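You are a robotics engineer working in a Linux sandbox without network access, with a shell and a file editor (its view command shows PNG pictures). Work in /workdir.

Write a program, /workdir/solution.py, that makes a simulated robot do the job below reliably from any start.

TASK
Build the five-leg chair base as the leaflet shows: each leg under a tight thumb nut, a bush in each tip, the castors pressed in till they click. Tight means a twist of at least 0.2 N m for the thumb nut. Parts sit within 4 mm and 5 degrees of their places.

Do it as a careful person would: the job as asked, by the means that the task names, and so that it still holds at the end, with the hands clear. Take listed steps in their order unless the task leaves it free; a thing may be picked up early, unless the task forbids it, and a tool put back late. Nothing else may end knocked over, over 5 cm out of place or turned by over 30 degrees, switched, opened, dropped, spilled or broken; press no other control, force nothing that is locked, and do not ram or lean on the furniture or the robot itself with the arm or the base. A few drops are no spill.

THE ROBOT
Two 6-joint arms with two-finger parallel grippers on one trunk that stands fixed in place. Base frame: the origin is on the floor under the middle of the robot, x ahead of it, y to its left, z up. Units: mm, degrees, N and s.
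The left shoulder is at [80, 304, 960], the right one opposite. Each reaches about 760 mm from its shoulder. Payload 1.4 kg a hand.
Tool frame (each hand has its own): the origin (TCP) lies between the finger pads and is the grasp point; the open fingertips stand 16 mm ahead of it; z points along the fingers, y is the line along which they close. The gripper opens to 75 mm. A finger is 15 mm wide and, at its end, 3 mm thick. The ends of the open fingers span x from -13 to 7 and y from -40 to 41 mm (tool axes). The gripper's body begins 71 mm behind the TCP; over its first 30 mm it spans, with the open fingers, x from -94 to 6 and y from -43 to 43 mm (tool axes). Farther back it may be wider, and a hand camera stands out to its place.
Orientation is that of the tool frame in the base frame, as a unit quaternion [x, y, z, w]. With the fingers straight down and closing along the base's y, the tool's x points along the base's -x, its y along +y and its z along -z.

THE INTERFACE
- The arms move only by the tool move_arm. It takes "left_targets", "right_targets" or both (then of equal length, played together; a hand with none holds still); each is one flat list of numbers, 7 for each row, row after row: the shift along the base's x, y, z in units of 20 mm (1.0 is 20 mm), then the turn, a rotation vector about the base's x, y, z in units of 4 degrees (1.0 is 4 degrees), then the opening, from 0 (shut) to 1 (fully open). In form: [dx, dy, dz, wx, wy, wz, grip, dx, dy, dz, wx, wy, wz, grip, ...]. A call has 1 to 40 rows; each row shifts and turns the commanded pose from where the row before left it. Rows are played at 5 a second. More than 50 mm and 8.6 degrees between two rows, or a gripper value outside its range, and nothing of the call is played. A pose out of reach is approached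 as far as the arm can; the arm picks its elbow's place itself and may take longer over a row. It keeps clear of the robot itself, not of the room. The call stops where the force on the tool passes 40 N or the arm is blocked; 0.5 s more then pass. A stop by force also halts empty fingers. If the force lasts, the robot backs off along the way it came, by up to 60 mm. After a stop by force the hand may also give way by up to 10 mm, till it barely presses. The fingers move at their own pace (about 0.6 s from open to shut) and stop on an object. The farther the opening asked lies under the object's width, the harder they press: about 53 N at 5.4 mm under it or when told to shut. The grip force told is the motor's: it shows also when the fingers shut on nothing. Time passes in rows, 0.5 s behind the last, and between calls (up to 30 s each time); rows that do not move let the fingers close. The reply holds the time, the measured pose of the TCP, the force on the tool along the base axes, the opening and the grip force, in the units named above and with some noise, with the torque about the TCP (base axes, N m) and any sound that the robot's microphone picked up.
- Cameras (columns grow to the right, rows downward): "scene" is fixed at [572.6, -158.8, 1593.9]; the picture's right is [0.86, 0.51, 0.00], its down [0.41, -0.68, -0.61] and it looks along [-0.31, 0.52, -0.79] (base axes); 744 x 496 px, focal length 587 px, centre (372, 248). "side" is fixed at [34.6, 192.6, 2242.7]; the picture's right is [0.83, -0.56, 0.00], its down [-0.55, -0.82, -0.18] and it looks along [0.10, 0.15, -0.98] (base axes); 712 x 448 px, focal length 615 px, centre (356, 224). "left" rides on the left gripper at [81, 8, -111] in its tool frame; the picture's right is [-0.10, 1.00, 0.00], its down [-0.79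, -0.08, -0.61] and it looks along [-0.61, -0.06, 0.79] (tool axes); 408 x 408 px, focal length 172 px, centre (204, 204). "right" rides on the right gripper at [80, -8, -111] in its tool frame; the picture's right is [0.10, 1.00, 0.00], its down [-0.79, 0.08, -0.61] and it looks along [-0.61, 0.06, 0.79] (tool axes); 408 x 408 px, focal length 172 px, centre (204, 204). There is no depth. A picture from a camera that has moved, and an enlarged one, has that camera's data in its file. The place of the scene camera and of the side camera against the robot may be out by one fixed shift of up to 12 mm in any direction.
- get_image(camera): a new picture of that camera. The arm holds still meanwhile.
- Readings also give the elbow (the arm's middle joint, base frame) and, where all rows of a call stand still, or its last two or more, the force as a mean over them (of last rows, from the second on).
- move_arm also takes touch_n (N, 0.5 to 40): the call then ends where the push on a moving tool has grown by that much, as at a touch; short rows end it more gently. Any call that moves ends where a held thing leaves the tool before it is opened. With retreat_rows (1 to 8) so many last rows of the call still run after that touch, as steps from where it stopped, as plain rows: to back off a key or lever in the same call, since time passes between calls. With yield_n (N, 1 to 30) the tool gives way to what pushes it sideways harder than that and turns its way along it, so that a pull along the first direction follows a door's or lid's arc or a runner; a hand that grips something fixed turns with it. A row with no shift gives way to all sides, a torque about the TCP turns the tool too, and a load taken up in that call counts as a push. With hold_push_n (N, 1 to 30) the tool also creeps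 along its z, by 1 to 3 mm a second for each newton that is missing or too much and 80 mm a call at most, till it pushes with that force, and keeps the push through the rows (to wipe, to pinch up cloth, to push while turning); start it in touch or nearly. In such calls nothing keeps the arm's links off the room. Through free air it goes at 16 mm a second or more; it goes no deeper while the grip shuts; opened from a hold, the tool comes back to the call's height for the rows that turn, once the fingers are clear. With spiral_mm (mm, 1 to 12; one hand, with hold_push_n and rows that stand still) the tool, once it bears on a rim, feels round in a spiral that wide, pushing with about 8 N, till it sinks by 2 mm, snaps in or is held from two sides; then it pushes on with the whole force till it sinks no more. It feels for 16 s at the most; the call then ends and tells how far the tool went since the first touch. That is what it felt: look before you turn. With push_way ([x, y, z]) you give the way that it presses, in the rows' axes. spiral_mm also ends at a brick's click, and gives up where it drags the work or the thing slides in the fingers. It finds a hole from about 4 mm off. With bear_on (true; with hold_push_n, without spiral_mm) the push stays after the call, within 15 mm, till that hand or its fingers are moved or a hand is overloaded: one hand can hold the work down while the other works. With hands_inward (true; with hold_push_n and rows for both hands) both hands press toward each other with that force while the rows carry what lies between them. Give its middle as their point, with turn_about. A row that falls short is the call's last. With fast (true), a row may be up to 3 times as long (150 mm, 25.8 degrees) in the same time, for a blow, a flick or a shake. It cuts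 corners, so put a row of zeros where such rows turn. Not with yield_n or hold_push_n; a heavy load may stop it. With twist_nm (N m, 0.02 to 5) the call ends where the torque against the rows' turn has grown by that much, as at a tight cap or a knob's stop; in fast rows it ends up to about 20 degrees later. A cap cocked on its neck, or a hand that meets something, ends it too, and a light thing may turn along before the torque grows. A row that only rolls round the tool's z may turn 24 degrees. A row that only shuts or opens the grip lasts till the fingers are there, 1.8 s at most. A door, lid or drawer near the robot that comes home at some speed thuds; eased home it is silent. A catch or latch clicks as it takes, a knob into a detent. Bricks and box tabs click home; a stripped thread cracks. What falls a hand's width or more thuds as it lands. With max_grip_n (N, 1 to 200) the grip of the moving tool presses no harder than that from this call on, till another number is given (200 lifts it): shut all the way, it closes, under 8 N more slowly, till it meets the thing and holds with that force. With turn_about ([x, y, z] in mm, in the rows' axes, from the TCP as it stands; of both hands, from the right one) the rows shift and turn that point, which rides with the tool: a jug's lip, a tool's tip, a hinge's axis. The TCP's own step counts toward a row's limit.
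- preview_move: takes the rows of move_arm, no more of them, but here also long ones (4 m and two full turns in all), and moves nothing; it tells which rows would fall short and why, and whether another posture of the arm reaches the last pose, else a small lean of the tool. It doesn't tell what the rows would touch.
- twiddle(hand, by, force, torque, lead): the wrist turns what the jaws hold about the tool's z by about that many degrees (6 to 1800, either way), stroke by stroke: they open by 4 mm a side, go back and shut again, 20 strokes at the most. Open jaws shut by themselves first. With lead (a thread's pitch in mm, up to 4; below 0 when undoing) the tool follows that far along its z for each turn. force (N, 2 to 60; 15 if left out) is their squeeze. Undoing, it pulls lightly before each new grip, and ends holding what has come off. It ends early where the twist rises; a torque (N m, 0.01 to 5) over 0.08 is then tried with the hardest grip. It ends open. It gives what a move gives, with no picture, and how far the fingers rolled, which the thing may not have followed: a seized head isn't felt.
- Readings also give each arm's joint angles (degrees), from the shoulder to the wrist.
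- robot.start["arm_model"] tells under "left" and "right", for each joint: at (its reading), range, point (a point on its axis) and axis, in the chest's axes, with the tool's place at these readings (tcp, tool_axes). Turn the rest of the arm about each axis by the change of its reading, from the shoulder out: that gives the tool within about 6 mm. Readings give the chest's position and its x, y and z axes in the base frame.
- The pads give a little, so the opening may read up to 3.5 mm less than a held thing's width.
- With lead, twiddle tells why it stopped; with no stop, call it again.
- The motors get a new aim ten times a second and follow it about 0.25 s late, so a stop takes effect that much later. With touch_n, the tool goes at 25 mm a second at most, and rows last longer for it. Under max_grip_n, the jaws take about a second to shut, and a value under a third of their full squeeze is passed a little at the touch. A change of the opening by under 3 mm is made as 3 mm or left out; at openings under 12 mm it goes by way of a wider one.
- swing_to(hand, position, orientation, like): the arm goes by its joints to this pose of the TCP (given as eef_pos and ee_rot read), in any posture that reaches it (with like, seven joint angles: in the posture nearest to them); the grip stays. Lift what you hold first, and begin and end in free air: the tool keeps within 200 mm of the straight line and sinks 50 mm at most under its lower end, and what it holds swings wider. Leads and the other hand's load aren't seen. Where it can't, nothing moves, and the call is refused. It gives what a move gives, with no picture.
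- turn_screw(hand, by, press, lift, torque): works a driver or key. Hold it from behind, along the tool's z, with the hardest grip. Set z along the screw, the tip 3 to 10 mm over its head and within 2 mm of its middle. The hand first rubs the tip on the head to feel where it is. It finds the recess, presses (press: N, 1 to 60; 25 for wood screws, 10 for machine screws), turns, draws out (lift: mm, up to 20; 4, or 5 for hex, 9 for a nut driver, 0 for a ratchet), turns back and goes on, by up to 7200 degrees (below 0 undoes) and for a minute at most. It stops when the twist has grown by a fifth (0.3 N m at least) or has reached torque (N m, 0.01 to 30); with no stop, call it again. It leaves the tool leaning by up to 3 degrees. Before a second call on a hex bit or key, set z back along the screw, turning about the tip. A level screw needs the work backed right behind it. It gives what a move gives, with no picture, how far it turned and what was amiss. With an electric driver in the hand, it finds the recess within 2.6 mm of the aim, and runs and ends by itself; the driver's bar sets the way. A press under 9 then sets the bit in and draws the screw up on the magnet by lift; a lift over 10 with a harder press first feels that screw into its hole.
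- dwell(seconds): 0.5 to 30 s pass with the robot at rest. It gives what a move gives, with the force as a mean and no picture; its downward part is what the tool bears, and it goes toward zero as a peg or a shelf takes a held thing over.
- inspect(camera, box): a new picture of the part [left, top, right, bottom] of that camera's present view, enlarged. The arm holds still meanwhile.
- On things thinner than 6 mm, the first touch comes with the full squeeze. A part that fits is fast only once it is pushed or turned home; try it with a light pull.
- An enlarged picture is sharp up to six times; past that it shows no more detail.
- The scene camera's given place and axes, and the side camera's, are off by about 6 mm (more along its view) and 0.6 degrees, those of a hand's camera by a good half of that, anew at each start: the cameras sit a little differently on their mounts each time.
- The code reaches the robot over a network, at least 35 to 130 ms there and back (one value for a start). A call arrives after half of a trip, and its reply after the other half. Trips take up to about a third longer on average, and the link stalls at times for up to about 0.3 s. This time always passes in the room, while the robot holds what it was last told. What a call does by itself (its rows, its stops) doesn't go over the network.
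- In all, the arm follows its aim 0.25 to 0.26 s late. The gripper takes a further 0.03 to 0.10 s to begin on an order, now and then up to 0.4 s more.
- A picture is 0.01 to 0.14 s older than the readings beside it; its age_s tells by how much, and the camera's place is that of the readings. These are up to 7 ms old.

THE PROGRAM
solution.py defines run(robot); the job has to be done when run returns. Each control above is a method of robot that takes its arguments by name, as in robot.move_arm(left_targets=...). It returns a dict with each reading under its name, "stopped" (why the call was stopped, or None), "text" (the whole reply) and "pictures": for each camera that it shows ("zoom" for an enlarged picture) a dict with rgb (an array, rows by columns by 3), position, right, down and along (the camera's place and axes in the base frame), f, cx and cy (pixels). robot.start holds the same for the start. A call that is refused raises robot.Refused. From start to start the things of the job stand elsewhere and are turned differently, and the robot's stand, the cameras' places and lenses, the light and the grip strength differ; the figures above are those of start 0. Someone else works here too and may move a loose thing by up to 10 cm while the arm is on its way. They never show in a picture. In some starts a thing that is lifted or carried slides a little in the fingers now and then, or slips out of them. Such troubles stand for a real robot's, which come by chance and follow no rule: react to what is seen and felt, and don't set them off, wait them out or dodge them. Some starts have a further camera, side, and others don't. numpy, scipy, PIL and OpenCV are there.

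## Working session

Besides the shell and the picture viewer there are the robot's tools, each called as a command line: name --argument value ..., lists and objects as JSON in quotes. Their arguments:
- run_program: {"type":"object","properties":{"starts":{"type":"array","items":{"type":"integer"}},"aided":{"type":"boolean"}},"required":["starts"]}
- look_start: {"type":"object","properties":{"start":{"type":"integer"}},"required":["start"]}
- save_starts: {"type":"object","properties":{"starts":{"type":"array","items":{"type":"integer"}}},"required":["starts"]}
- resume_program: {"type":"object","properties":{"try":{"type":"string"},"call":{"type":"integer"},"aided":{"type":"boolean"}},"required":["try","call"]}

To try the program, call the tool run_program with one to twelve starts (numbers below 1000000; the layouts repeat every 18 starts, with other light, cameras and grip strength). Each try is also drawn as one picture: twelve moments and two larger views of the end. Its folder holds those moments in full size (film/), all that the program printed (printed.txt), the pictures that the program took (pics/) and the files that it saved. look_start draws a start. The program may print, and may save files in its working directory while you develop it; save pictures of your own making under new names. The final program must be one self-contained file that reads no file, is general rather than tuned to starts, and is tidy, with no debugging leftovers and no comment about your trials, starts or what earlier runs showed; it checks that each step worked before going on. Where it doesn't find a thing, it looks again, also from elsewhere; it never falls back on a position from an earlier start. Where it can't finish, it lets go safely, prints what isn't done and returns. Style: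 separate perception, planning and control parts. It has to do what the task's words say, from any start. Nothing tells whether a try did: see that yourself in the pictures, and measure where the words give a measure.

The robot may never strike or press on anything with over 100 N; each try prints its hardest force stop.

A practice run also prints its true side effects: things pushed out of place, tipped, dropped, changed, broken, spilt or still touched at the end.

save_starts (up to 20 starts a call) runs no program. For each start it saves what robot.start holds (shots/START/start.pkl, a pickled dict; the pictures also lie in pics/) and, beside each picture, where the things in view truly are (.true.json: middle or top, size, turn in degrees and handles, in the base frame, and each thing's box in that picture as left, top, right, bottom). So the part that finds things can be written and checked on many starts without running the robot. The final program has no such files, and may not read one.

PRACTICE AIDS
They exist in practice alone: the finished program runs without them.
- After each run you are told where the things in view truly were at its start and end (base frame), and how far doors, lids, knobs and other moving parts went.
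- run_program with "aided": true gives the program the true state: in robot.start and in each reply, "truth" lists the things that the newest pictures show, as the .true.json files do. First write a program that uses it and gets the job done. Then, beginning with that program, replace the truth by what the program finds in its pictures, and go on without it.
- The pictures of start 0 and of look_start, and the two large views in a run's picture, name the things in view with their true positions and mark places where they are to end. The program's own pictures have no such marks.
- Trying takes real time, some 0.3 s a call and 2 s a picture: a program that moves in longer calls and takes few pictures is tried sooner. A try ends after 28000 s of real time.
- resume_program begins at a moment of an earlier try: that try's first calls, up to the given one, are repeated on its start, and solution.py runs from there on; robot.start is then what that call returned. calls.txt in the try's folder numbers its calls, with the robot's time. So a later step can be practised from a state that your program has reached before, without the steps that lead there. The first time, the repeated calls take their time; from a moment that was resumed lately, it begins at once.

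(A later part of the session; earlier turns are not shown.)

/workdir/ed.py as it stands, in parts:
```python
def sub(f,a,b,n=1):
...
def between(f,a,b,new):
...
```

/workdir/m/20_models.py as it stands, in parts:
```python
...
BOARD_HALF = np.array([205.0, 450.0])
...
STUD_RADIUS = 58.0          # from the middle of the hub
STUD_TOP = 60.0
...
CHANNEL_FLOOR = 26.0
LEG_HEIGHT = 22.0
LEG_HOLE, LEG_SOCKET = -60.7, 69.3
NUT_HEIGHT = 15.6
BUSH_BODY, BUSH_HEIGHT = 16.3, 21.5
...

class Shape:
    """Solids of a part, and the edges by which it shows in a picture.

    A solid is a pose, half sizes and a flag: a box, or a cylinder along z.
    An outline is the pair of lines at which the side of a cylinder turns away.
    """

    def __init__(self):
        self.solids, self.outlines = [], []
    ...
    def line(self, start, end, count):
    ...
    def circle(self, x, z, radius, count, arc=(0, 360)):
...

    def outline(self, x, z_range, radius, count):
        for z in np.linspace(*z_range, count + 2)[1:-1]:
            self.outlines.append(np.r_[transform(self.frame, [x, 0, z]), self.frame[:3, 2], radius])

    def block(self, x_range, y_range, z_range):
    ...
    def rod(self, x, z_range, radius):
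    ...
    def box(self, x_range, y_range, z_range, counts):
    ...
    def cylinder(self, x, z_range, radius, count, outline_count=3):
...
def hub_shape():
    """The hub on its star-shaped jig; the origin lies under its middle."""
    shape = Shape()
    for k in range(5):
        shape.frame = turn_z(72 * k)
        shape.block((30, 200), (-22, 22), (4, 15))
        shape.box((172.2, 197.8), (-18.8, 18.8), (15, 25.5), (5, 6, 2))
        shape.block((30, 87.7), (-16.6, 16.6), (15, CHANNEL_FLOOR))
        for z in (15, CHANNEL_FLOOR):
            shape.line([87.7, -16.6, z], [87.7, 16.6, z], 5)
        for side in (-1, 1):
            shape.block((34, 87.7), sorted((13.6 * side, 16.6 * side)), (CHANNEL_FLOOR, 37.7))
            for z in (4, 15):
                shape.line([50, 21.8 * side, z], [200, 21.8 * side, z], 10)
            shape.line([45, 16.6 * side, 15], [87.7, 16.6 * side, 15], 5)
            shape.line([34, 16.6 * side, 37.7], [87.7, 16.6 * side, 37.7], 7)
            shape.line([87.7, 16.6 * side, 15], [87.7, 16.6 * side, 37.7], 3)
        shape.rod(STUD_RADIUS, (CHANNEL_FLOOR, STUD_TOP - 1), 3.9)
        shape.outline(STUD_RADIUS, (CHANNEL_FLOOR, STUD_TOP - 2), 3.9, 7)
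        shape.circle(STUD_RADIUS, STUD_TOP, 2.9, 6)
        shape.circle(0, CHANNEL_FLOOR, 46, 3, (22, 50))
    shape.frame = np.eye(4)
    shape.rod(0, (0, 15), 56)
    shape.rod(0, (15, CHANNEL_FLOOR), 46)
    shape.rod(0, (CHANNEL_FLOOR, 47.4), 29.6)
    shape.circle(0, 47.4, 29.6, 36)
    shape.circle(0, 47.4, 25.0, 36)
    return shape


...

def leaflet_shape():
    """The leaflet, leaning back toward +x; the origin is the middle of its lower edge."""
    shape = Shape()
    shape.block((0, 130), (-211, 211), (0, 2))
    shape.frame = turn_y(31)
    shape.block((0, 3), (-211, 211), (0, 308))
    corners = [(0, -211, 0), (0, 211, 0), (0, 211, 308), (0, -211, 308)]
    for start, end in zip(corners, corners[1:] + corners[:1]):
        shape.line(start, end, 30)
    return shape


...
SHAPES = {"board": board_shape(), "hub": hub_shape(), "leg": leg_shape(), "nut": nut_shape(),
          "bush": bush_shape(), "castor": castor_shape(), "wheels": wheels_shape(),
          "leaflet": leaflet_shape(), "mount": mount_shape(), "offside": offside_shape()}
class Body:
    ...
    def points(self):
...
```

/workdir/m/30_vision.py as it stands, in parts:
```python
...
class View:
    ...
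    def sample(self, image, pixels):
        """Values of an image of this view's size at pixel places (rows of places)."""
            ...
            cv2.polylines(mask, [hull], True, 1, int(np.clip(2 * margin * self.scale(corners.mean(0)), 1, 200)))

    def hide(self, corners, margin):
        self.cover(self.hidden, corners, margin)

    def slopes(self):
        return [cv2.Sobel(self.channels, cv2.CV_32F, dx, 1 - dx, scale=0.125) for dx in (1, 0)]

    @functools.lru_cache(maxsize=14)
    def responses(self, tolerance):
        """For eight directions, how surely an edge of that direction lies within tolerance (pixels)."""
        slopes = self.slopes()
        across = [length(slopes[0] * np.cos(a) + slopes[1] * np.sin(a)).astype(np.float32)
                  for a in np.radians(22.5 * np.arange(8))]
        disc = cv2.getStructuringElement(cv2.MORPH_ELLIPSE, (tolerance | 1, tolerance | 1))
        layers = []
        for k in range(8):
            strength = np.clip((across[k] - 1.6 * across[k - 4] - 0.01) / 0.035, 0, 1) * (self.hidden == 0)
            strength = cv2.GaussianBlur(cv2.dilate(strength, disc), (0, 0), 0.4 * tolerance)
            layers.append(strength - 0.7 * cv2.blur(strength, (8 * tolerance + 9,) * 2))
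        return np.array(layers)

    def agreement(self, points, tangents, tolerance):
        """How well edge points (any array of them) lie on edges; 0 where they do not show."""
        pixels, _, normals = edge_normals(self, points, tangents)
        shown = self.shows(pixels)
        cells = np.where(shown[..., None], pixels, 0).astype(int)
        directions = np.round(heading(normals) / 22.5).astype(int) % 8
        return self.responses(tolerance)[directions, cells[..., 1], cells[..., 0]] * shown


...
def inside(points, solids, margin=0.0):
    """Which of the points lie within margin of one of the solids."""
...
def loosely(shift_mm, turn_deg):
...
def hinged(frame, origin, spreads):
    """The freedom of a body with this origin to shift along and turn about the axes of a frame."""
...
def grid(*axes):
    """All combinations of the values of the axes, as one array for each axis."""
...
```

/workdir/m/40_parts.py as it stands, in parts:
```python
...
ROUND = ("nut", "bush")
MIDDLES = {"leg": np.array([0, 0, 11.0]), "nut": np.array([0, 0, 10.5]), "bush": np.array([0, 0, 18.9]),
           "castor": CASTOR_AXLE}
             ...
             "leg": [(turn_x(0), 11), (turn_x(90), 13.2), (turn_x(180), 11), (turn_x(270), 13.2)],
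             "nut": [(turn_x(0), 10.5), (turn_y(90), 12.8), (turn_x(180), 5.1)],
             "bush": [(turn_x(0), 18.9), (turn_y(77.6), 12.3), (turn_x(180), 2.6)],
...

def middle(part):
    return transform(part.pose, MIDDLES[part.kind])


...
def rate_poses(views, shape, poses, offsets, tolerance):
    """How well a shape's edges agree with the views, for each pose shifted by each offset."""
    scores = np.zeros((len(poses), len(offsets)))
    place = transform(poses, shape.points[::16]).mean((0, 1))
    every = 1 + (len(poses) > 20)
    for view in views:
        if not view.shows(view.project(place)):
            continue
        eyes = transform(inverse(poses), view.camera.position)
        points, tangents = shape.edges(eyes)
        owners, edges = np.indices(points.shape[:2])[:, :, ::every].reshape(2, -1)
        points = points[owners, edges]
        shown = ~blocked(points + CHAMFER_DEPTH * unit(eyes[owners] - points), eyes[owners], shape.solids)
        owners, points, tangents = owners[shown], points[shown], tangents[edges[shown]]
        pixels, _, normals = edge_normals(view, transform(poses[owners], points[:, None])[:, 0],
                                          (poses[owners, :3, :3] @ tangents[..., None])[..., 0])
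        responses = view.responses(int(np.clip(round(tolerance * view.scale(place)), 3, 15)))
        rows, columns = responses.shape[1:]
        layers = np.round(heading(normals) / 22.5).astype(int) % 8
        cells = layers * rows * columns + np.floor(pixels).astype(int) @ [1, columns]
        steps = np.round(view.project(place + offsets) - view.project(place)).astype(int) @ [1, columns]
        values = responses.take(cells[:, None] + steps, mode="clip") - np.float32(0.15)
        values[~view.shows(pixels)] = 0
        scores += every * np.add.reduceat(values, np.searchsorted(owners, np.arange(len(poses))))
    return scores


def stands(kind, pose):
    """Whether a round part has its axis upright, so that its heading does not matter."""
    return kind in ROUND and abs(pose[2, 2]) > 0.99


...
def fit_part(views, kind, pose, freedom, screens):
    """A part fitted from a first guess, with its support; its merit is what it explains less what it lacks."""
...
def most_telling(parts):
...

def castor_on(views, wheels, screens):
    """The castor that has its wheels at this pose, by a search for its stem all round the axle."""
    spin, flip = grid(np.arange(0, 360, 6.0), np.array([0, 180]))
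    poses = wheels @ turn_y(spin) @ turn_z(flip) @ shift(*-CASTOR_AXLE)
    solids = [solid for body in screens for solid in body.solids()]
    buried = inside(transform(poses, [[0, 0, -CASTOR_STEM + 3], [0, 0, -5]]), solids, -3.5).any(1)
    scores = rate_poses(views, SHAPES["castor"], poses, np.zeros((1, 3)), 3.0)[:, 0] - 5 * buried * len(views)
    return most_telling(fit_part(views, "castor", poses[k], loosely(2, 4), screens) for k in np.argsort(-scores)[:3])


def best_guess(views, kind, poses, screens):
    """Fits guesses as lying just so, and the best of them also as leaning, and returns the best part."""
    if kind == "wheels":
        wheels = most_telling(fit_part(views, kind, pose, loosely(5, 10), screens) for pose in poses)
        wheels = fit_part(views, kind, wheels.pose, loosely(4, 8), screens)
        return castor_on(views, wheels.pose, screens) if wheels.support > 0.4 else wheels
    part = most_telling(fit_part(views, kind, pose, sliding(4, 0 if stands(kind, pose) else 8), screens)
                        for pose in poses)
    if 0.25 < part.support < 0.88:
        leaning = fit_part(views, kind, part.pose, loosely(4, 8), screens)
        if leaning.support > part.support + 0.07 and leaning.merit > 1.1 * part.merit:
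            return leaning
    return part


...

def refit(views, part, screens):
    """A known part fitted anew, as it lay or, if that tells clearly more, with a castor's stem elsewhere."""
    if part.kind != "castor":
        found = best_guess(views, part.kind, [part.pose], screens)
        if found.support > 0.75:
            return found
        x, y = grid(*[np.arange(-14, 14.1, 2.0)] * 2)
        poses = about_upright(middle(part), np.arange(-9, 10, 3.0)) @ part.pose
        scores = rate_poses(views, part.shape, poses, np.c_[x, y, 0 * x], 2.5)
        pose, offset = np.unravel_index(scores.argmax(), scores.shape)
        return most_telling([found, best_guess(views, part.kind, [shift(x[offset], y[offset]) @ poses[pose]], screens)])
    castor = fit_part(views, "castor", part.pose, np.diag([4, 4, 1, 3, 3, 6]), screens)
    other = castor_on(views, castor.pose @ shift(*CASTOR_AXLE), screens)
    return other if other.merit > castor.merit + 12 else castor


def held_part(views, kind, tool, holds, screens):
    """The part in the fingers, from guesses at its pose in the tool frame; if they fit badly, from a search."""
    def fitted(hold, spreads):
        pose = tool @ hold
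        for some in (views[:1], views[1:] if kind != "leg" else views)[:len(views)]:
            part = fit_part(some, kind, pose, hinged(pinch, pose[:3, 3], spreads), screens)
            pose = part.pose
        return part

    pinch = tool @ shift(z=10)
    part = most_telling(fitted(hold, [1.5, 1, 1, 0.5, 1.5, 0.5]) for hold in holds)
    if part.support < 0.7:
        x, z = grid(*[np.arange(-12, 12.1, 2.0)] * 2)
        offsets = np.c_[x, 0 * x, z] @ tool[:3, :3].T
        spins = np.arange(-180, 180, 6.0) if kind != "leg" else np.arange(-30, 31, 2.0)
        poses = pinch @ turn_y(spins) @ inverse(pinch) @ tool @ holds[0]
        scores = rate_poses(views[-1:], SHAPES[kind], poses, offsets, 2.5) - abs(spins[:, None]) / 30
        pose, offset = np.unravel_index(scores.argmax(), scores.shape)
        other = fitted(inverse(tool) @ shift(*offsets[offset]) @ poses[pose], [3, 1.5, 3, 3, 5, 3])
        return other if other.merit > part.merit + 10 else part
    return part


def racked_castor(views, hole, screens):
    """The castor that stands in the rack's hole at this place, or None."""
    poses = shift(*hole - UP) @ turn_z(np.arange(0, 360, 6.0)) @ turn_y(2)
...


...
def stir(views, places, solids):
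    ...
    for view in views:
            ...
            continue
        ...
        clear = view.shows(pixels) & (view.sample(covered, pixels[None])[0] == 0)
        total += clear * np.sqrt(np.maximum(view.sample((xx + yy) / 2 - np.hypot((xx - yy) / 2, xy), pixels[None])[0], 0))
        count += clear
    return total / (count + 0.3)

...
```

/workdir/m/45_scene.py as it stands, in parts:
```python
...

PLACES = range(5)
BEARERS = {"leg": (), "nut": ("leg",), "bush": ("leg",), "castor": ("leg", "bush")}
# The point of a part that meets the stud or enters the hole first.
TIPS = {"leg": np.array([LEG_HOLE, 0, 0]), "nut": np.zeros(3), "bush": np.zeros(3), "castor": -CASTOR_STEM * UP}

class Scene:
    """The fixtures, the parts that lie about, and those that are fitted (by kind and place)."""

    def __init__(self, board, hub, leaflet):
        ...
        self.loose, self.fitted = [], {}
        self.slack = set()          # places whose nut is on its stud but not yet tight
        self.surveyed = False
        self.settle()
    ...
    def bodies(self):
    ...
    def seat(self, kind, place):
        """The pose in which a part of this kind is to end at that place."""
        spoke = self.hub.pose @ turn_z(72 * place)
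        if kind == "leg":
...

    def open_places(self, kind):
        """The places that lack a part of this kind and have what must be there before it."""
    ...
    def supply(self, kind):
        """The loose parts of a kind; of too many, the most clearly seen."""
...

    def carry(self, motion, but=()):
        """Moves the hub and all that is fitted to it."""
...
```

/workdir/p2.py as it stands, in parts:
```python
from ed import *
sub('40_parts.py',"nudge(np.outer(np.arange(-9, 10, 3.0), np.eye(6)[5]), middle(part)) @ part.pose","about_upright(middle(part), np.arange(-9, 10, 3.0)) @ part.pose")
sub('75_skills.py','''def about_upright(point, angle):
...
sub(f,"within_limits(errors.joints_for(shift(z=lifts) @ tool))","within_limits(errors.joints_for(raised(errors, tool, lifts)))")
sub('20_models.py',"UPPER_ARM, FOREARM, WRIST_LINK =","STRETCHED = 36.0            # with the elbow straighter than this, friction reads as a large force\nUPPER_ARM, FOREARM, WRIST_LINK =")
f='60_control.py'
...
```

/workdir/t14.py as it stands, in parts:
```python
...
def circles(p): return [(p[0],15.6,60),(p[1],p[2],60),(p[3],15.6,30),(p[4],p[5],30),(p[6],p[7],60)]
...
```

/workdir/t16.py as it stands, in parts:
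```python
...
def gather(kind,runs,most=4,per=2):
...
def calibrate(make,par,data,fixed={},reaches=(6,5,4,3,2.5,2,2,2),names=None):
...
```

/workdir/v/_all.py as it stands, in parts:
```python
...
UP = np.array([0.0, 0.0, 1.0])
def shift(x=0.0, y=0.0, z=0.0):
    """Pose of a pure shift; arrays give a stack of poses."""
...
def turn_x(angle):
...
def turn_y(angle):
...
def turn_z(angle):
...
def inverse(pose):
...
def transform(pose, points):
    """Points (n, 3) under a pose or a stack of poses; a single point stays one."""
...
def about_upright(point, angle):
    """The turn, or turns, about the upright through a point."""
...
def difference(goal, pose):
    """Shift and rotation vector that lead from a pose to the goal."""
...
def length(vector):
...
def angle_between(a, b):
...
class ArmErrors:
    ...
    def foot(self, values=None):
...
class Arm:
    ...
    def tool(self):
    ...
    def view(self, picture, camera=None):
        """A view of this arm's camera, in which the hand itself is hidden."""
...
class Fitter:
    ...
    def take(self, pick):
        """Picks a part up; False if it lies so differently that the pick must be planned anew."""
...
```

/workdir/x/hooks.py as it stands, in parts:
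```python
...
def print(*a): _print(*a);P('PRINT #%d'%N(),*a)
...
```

```bash
cd /workdir; cp -r m m_033; cat > e1.py <<'E'
from ed import *
f='20_models.py'
between(f,'NUT_HEIGHT = 15.6','class Shape','''SOCKET_RADIUS = STUD_RADIUS - LEG_HOLE + LEG_SOCKET
NUT_COLLAR, NUT_HEIGHT = 6.0, 16.0
BUSH_BODY, BUSH_HEIGHT = 16.0, 22.0
CASTOR_STEM = 21.2
CASTOR_AXLE = np.array([16.8, 0.0, 30.7])
WHEEL_RADIUS, WHEEL_FACE = 24.9, 24.4


''')
between(f,'        shape.box((172.2','def leaflet_shape','''        shape.box((172.4, 197.7), (-18.7, 18.7), (15, 25.5), (5, 6, 2))
        shape.block((30, 87.5), (-16.6, 16.6), (15, CHANNEL_FLOOR))
        for z in (15, CHANNEL_FLOOR):
            shape.line([87.5, -16.6, z], [87.5, 16.6, z], 5)
        for side in (-1, 1):
            shape.block((34, 87.5), sorted((13.1 * side, 16.6 * side)), (CHANNEL_FLOOR, 38))
            for z in (4.3, 15):
                shape.line([50, 21.9 * side, z], [200, 21.9 * side, z], 10)
            shape.line([45, 16.6 * side, 15], [87.5, 16.6 * side, 15], 5)
            shape.line([34, 16.6 * side, 38], [87.5, 16.6 * side, 38], 7)
            shape.line([87.5, 16.6 * side, 15], [87.5, 16.6 * side, 38], 3)
        shape.rod(STUD_RADIUS, (CHANNEL_FLOOR, STUD_TOP - 1), 3.9)
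        shape.outline(STUD_RADIUS, (CHANNEL_FLOOR, STUD_TOP - 2), 3.9, 7)
        shape.circle(STUD_RADIUS, STUD_TOP, 2.95, 6)
        shape.circle(0, CHANNEL_FLOOR - 0.3, 46, 3, (22, 50))
    shape.frame = np.eye(4)
    shape.rod(0, (0, 15), 56)
    shape.rod(0, (15, CHANNEL_FLOOR), 46)
    shape.rod(0, (CHANNEL_FLOOR, 47.4), 29.5)
    shape.circles(0, [(47.4, 29.5, 36), (47.4, 25.2, 36)])
    return shape


def leg_shape():
    """A leg along x with the socket at +x; the origin is under its middle."""
    shape = Shape()
    shape.block((-83.5, LEG_SOCKET), (-12.4, 12.4), (0, LEG_HEIGHT))
    shape.rod(LEG_SOCKET, (0, LEG_HEIGHT), 14.4)
    shape.outline(LEG_SOCKET, (0, LEG_HEIGHT), 14.4, 4)
    for z in (0.2, LEG_HEIGHT - 0.2):
        for y in (-12.4, 12.4):
            shape.line([-83.5, y, z], [61, y, z], 18)
        shape.line([-83.5, -12.4, z], [-83.5, 12.4, z], 6)
        shape.circle(LEG_SOCKET, z, 14.4, 18, (-120, 120))
    for y in (-12.4, 12.4):
        shape.line([-83.5, y, 0], [-83.5, y, LEG_HEIGHT], 4)
    shape.circles(LEG_HOLE, [(0.6, 4.55, 14), (LEG_HEIGHT - 0.6, 4.55, 14)])
    shape.circle(LEG_SOCKET, LEG_HEIGHT - 0.9, 8.58, 24)
    return shape


def nut_shape():
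    """A thumb nut, collar down; the origin is the middle of its foot."""
    shape = Shape()
    shape.rod(0, (NUT_COLLAR, NUT_HEIGHT), 13.2)
    shape.outline(0, (NUT_COLLAR, NUT_HEIGHT), 13.35, 4)
    shape.cylinder(0, (0, NUT_COLLAR), 8.5, 12, 2)
    shape.circles(0, [(NUT_HEIGHT, 12.4, 18), (15.4, 12.95, 18), (6.5, 13.37, 28),
                      (NUT_HEIGHT, 4.98, 10), (15.33, 4.37, 10), (0.6, 4.4, 14)])
    return shape


def bush_shape():
    """A bush, flange up; the origin is the middle of its foot."""
    shape = Shape()
    shape.rod(0, (BUSH_BODY, BUSH_HEIGHT), 12.03)
    shape.outline(0, (BUSH_BODY, BUSH_HEIGHT), 12.03, 2)
    shape.rod(0, (0, BUSH_BODY), 8.34)
    shape.outline(0, (1, BUSH_BODY), 8.34, 6)
    shape.circles(0, [(BUSH_HEIGHT, 11.64, 18), (21.53, 12.03, 18), (16.3, 12.03, 28), (0.9, 8.34, 22),
                      (BUSH_HEIGHT, 6.78, 12), (20.76, 5.54, 12), (0, 5.54, 16)])
    return shape


def wheels_shape(centre=(0, 0, 0)):
    """The twin wheels of a castor and the hood between them, round their centre, the axle along y."""
    shape = Shape()
    for side in (-1, 1):
        shape.frame = shift(*centre) @ turn_x(90 * side)
        shape.rod(0, (9.7, WHEEL_FACE), WHEEL_RADIUS - 0.8)
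        shape.outline(0, (11, 23), WHEEL_RADIUS, 3)
        shape.rod(0, (0, 5.7), 20.9)
        shape.outline(0, (0, 5.7), 20.9, 2)
        shape.circles(0, [(9.7, 24.15, 32), (WHEEL_FACE, 22.9, 32), (WHEEL_FACE, 16.5, 16), (5.7, 20.9, 24)])
    shape.frame = np.eye(4)
    return shape


def castor_shape():
    """A castor, stem down and axle along y; the origin is the root of the stem."""
    shape = wheels_shape(CASTOR_AXLE)
    shape.rod(0, (-CASTOR_STEM, 0), 5.4)
    shape.outline(0, (-CASTOR_STEM + 2, 0), 5.4, 8)
    shape.rod(0, (1.8, 33.7), 9)
    shape.outline(0, (1.8, 33.7), 9, 8)
    shape.circles(0, [(-CASTOR_STEM, 4.4, 10), (-16.1, 5.4, 8), (0, 7.4, 10), (1.8, 9, 16), (33.7, 9, 16)])
    return shape


''')
sub(f,'''    def outline(self, x, z_range''','''    def circles(self, x, rows):
        """Circles round one axis; a row is a height, a radius and a number of points."""
        for row in rows:
            self.circle(x, *row)

    def outline(self, x, z_range''')
f='30_vision.py'
sub(f,'lru_cache(maxsize=14)','lru_cache(maxsize=12)')
sub(f,'return np.array(layers)','return np.array(layers, np.float16)')
sub(f,'return self.responses(tolerance)[directions, cells[..., 1], cells[..., 0]] * shown','return self.responses(tolerance)[directions, cells[..., 1], cells[..., 0]].astype(np.float32) * shown')
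f='40_parts.py'
sub(f,'values = responses.take(cells[:, None] + steps, mode="clip") - np.float32(0.15)','values = responses.take(cells[:, None] + steps, mode="clip").astype(np.float32) - 0.15')
sub(f,'"nut": np.array([0, 0, 10.5]), "bush": np.array([0, 0, 18.9])','"nut": np.array([0, 0, 11.0]), "bush": np.array([0, 0, 19.0])')
between(f,'             "nut": [(turn_x(0), 10.5)','def middle','''             "nut": [(turn_x(0), 11), (turn_y(90), 13.3), (turn_x(180), 5)],
             "bush": [(turn_x(0), 19), (turn_y(77.3), 12.3), (turn_x(180), 3)],
             "castor": [(turn_y(47.3), 26), (turn_y(-88), 25.6), (turn_x(90), 24.4), (turn_x(-90), 24.4)]}.items()}


''')
between(f,'def castor_on','def best_guess','''def could_lie(poses, screens):
    """Which poses of a castor have its stem neither buried nor in the air with nothing under it."""
    solids = [solid for body in screens for solid in body.solids()]
    stems = transform(poses, [[0, 0, 3 - CASTOR_STEM], [0, 0, -5], [0, 0, 15]])
    over_axle = stems[:, 0, 2] - transform(poses, CASTOR_AXLE)[:, 2]
    borne = (abs(poses[:, 2, 1]) > 0.6) | (abs(over_axle + 19) < 12) | inside(stems, solids, 9).any(1)
    return borne & ~inside(stems[:, :2], solids, -3.5).any(1)


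def castor_on(views, wheels, screens):
    """The castor that has its wheels at this pose, by a search for its stem all round the axle."""
    spin, flip = grid(np.arange(0, 360, 6.0), np.array([0, 180]))
    poses = wheels @ turn_y(spin) @ turn_z(flip) @ shift(*-CASTOR_AXLE)
    scores = rate_poses(views, SHAPES["castor"], poses, np.zeros((1, 3)), 3.0)[:, 0]
    scores += 15 * len(views) * could_lie(poses, screens)
    return most_telling(fit_part(views, "castor", poses[k], loosely(2, 3), screens) for k in np.argsort(-scores)[:3])


''')
between(f,'def refit','def held_part','''def refit(views, part, screens):
    """A known part fitted anew, as it lay or, if that tells clearly more, shifted or with its stem elsewhere."""
    if part.kind == "castor":
        found = fit_part(views, "castor", part.pose, np.diag([4, 4, 1, 2, 2, 6]), screens)
        if part.pose[2, 2] > 0.97:
            return found
        other = castor_on(views, found.pose @ shift(*CASTOR_AXLE), screens)
        return other if other.merit > found.merit + 15 and could_lie(other.pose[None], screens)[0] else found
    found = best_guess(views, part.kind, [part.pose], screens)
    if found.support > 0.75:
        return found
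    x, y = grid(*[np.arange(-14, 14.1, 2.0)] * 2)
    poses = about_upright(middle(part), np.arange(-9, 10, 3.0)) @ part.pose
    shifted = best_rated(views, part.kind, poses, np.c_[x, y, 0 * x])
    return most_telling([found, best_guess(views, part.kind, [shifted], screens)])


''')
sub(f,'''def stands(kind''','''def best_rated(views, kind, poses, offsets, bonus=0.0):
    """The pose, shifted by one of the offsets, at which a part agrees best with the views."""
    scores = rate_poses(views, SHAPES[kind], poses, offsets, 2.5) + bonus
    pose, offset = np.unravel_index(scores.argmax(), scores.shape)
    return shift(*offsets[offset]) @ poses[pose]


def stands(kind''')
between(f,'    if part.support < 0.7:\n        x, z = grid','def racked_castor','''    if part.support > 0.7:
        return part
    x, z = grid(*[np.arange(-12, 12.1, 2.0)] * 2)
    spins = np.arange(-180, 180, 6.0) if kind != "leg" else np.arange(-30, 31, 2.0)
    poses = pinch @ turn_y(spins) @ inverse(pinch) @ tool @ holds[0]
    pose = best_rated(views[1:] or views, kind, poses, np.c_[x, 0 * x, z] @ tool[:3, :3].T, -abs(spins[:, None]) / 15)
    other = fitted(inverse(tool) @ pose, [3, 1.5, 3, 3, 5, 3])
    return other if other.merit > part.merit + 10 else part


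''')
sub(f,'''        total += clear * np.sqrt(np.maximum(view.sample((xx + yy) / 2 - np.hypot((xx - yy) / 2, xy), pixels[None])[0], 0))
''','''        weaker_way = (xx + yy) / 2 - np.hypot((xx - yy) / 2, xy)
        total += clear * np.sqrt(np.maximum(view.sample(weaker_way, pixels[None])[0], 0))
''')
f='45_scene.py'
sub(f,'''

class Scene''','''# How far above its seat a part meets the stud or the rim.
ENTRY = {"leg": STUD_TOP - CHANNEL_FLOOR, "nut": STUD_TOP - CHANNEL_FLOOR - LEG_HEIGHT, "bush": BUSH_BODY,
         "castor": CASTOR_STEM}
# How far a part in its seat may be shifted along and turned about the axes at its tip.
PLAY = {"leg": [0.7, 0.7, 1, 0.5, 0.5, 1.5], "nut": [0.6, 0.6, 2, 0.5, 0.5, 0], "bush": [0.6, 0.6, 2, 1, 1, 0],
        "castor": [0.6, 0.6, 2, 1, 1, 5]}


class Scene''')
sub(f,'''        self.slack = set()          # places whose nut is on its stud but not yet tight
''','''        self.fast = set()           # the nuts that were felt tight and the castors that clicked
''')
sub(f,'''    def open_places(self, kind):''','''    def offset(self, kind, place, pose):
        """Where the tip of a part with this pose is, from where it is to end."""
        return transform(pose, TIPS[kind]) - transform(self.seat(kind, place), TIPS[kind])

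    def is_home(self, kind, place, pose):
        turn = difference(pose, self.seat(kind, place))[3:5 if kind in ROUND else 6]
        return length(self.offset(kind, place, pose)) < 2.6 and length(turn) < 3.5

    def place_under(self, kind, pose):
        """The open place in whose seat a part with this pose stands, if there is one."""
        for place in self.open_places(kind):
            offset = self.offset(kind, place, pose)
            if length(offset[:2]) < 3.5 and offset[2] < ENTRY[kind] + 2 and pose[2, 2] > 0.97:
                return place
        return None

    def overhangs(self, hubs):
        """How far each socket lies beyond the board's edge, for one or many poses of the hub."""
        sockets = transform(inverse(self.board.pose) @ hubs, transform(SPOKES, [SOCKET_RADIUS, 0, 0]))
        return (abs(sockets[..., :2]) - BOARD_HALF).max(-1)

    def open_places(self, kind):''')
sub(f,'PLACES = range(5)\n','PLACES = range(5)\nSPOKES = turn_z(72.0 * np.array(PLACES))\n')
sub(f,'spoke = self.hub.pose @ turn_z(72 * place)','spoke = self.hub.pose @ SPOKES[place]')
sub(f,'''    def carry(self''','''    def drop_phantoms(self):
        """Forgets faintly seen parts of which there would be too many."""
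        self.loose = [part for part in self.loose if part.support > 0.72 or part in self.supply(part.kind)]

    def carry(self''')
open('m/'+f,'a').write('''

def occupant(views, scene, kind, place):
    """The part of this kind that best explains the views of a seat, be it home or not."""
    seat = scene.seat(kind, place)
    tip, poses = transform(seat, TIPS[kind]), seat[None]
    if kind == "leg":
        yaw, pitch = grid(np.arange(-30, 31, 3.0), np.arange(0, 10, 3.0))
        poses = about_upright(tip, yaw) @ seat @ shift(LEG_SOCKET) @ turn_y(pitch) @ shift(-LEG_SOCKET)
    if kind == "castor":
        poses = about_upright(tip, np.arange(0, 360, 6.0)) @ seat
    rough = best_rated(views[1:] or views, kind, poses, np.outer(np.arange(0, ENTRY[kind] + 1, 1.5), UP))
    home, other = (fit_part(views if kind == "leg" else views[1:] or views, kind, pose,
                            hinged(pose @ shift(*TIPS[kind]), pose[:3, 3], PLAY[kind]), scene.bodies())
                   for pose in (seat, rough))
    return other if other.merit > home.merit + 6 else home
''')
E
python e1.py; cat > t21.py <<'E'
from t16 import *
from dev import _logs
runs=['033_start9','033_start17']
for kind,mk,par,names,at in(('bush',bush,[11.64,12.03,21.53,16.29,6.78,5.54,20.76,8.34,.91],'rA rB zB zF rC rD zD rE zE',[0,0,0]),('nut',nut,[12.4,12.95,15.4,4.98,4.37,15.33,13.37,6.48],'rA rB zB rC rD zD rK zK',[0,0,0])):
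    D=gather(kind,runs+['033_start2']*(kind=='nut'),2,2)
    for d in D: d['Tp']=d['T']
    p=calibrate(mk,par,D,names=names,fixed=dict(enumerate(par)),reaches=(3,2.5,2,2))
    for d in D:
        q=fit_part(d['V'],kind,d['Tp'],np.zeros((6,6)),[])
        print(d['tag'],'%.2f'%q.support,d['Tp'][:3,3]-d['T'][:3,3],'%.1f'%angle_between(d['Tp'][:3,2],d['T'][:3,2]))
E
OMP_NUM_THREADS=1 python t21.py
```

```text
rA 11.64 rB 12.03 zB 21.52 zF 16.29 rC 6.78 rD 5.54 zD 20.76 rE 8.34 zE 0.91 cost 52
('033_start9', 533, 'held') 0.90 [-0.12 -0.05 -0.18] 0.0
('033_start9', 536, 'held') 0.94 [-0.   -0.1  -0.16] 0.0
('033_start9', 636, 'board') 0.88 [ 0.1   0.31 -0.01] 1.0
('033_start9', 642, 'held') 0.90 [-0.03 -0.15 -0.22] 0.1
('033_start9', 646, 'held') 0.84 [-0.01  0.02  0.  ] 0.0
('033_start17', 706, 'board') 0.84 [ 0.03  0.02 -0.03] 0.1
('033_start17', 714, 'held') 0.82 [ 0.24 -0.06 -0.13] 0.8
('033_start17', 717, 'held') 0.77 [ 0.13 -0.03 -0.07] 0.5
('033_start17', 743, 'board') 0.88 [ 0.02  0.01 -0.01] 0.1
('033_start17', 752, 'held') 0.81 [ 0.05 -0.09 -0.09] 0.1
('033_start17', 755, 'held') 0.87 [ 0.04 -0.05 -0.04] 0.2
rA 12.40 rB 12.82 zB 15.40 rC 4.98 rD 4.37 zD 15.33 rK 13.38 zK 6.48 cost 172
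('033_start9', 332, 'board') 0.89 [ 0.09  0.12 -0.24] 0.0
('033_start9', 339, 'held') 0.94 [ 0.4   0.26 -0.64] 0.3
('033_start9', 342, 'held') 0.94 [ 0.13  0.22 -0.35] 0.3
('033_start9', 422, 'board') 0.95 [-0.05 -0.03  0.14] 0.0
('033_start9', 429, 'held') 0.99 [-0.03 -0.21  0.06] 0.7
('033_start9', 432, 'held') 0.96 [ 0.09 -0.06 -0.18] 0.7
('033_start17', 517, 'board') 0.95 [ 0.14  0.22 -0.39] 0.0
('033_start17', 527, 'held') 0.96 [ 0.07  0.02 -0.21] 0.4
('033_start17', 530, 'held') 0.96 [ 0.05  0.19 -0.31] 0.3
('033_start17', 616, 'board') 0.90 [-0.    0.01  0.01] 0.0
('033_start17', 624, 'held') 0.94 [ 0.2   0.18 -0.36] 0.3
('033_start17', 627, 'held') 0.93 [-0.07  0.06 -0.18] 0.5
('033_start2', 335, 'board') 0.92 [-0.04 -0.   -0.03] 0.0
('033_start2', 344, 'held') 0.92 [ 0.13  0.11 -0.01] 0.7
('033_start2', 348, 'held') 0.97 [-0.08  0.08 -0.19] 0.4
('033_start2', 516, 'board') 0.83 [0.24 0.07 0.5 ] 0.0
('033_start2', 529, 'held') 0.84 [0.45 0.13 0.37] 0.9
('033_start2', 533, 'held') 0.87 [ 0.02 -0.35  0.06] 1.0
```

```bash
cd /workdir; ls runs/*/tiles.pkl | sed 's/.*start//;s/\/.*//' | sort -n | uniq | tr '\n' ' '; export OMP_NUM_THREADS=1; (python t7.py a 0 2 3 6 7 8 10 13 14 16 17 18 19 20 > v/t7a.txt 2>&1 &) ; sleep 3; (python t7.py b 21 22 23 24 25 26 27 28 29 30 31 32 33 34 35 > v/t7b.txt 2>&1 &); sleep 5; echo started
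```

```text
0 2 3 6 7 8 10 13 14 16 17 18 19 20 21 22 23 24 25 26 27 28 29 30 31 32 33 34 35 started
```

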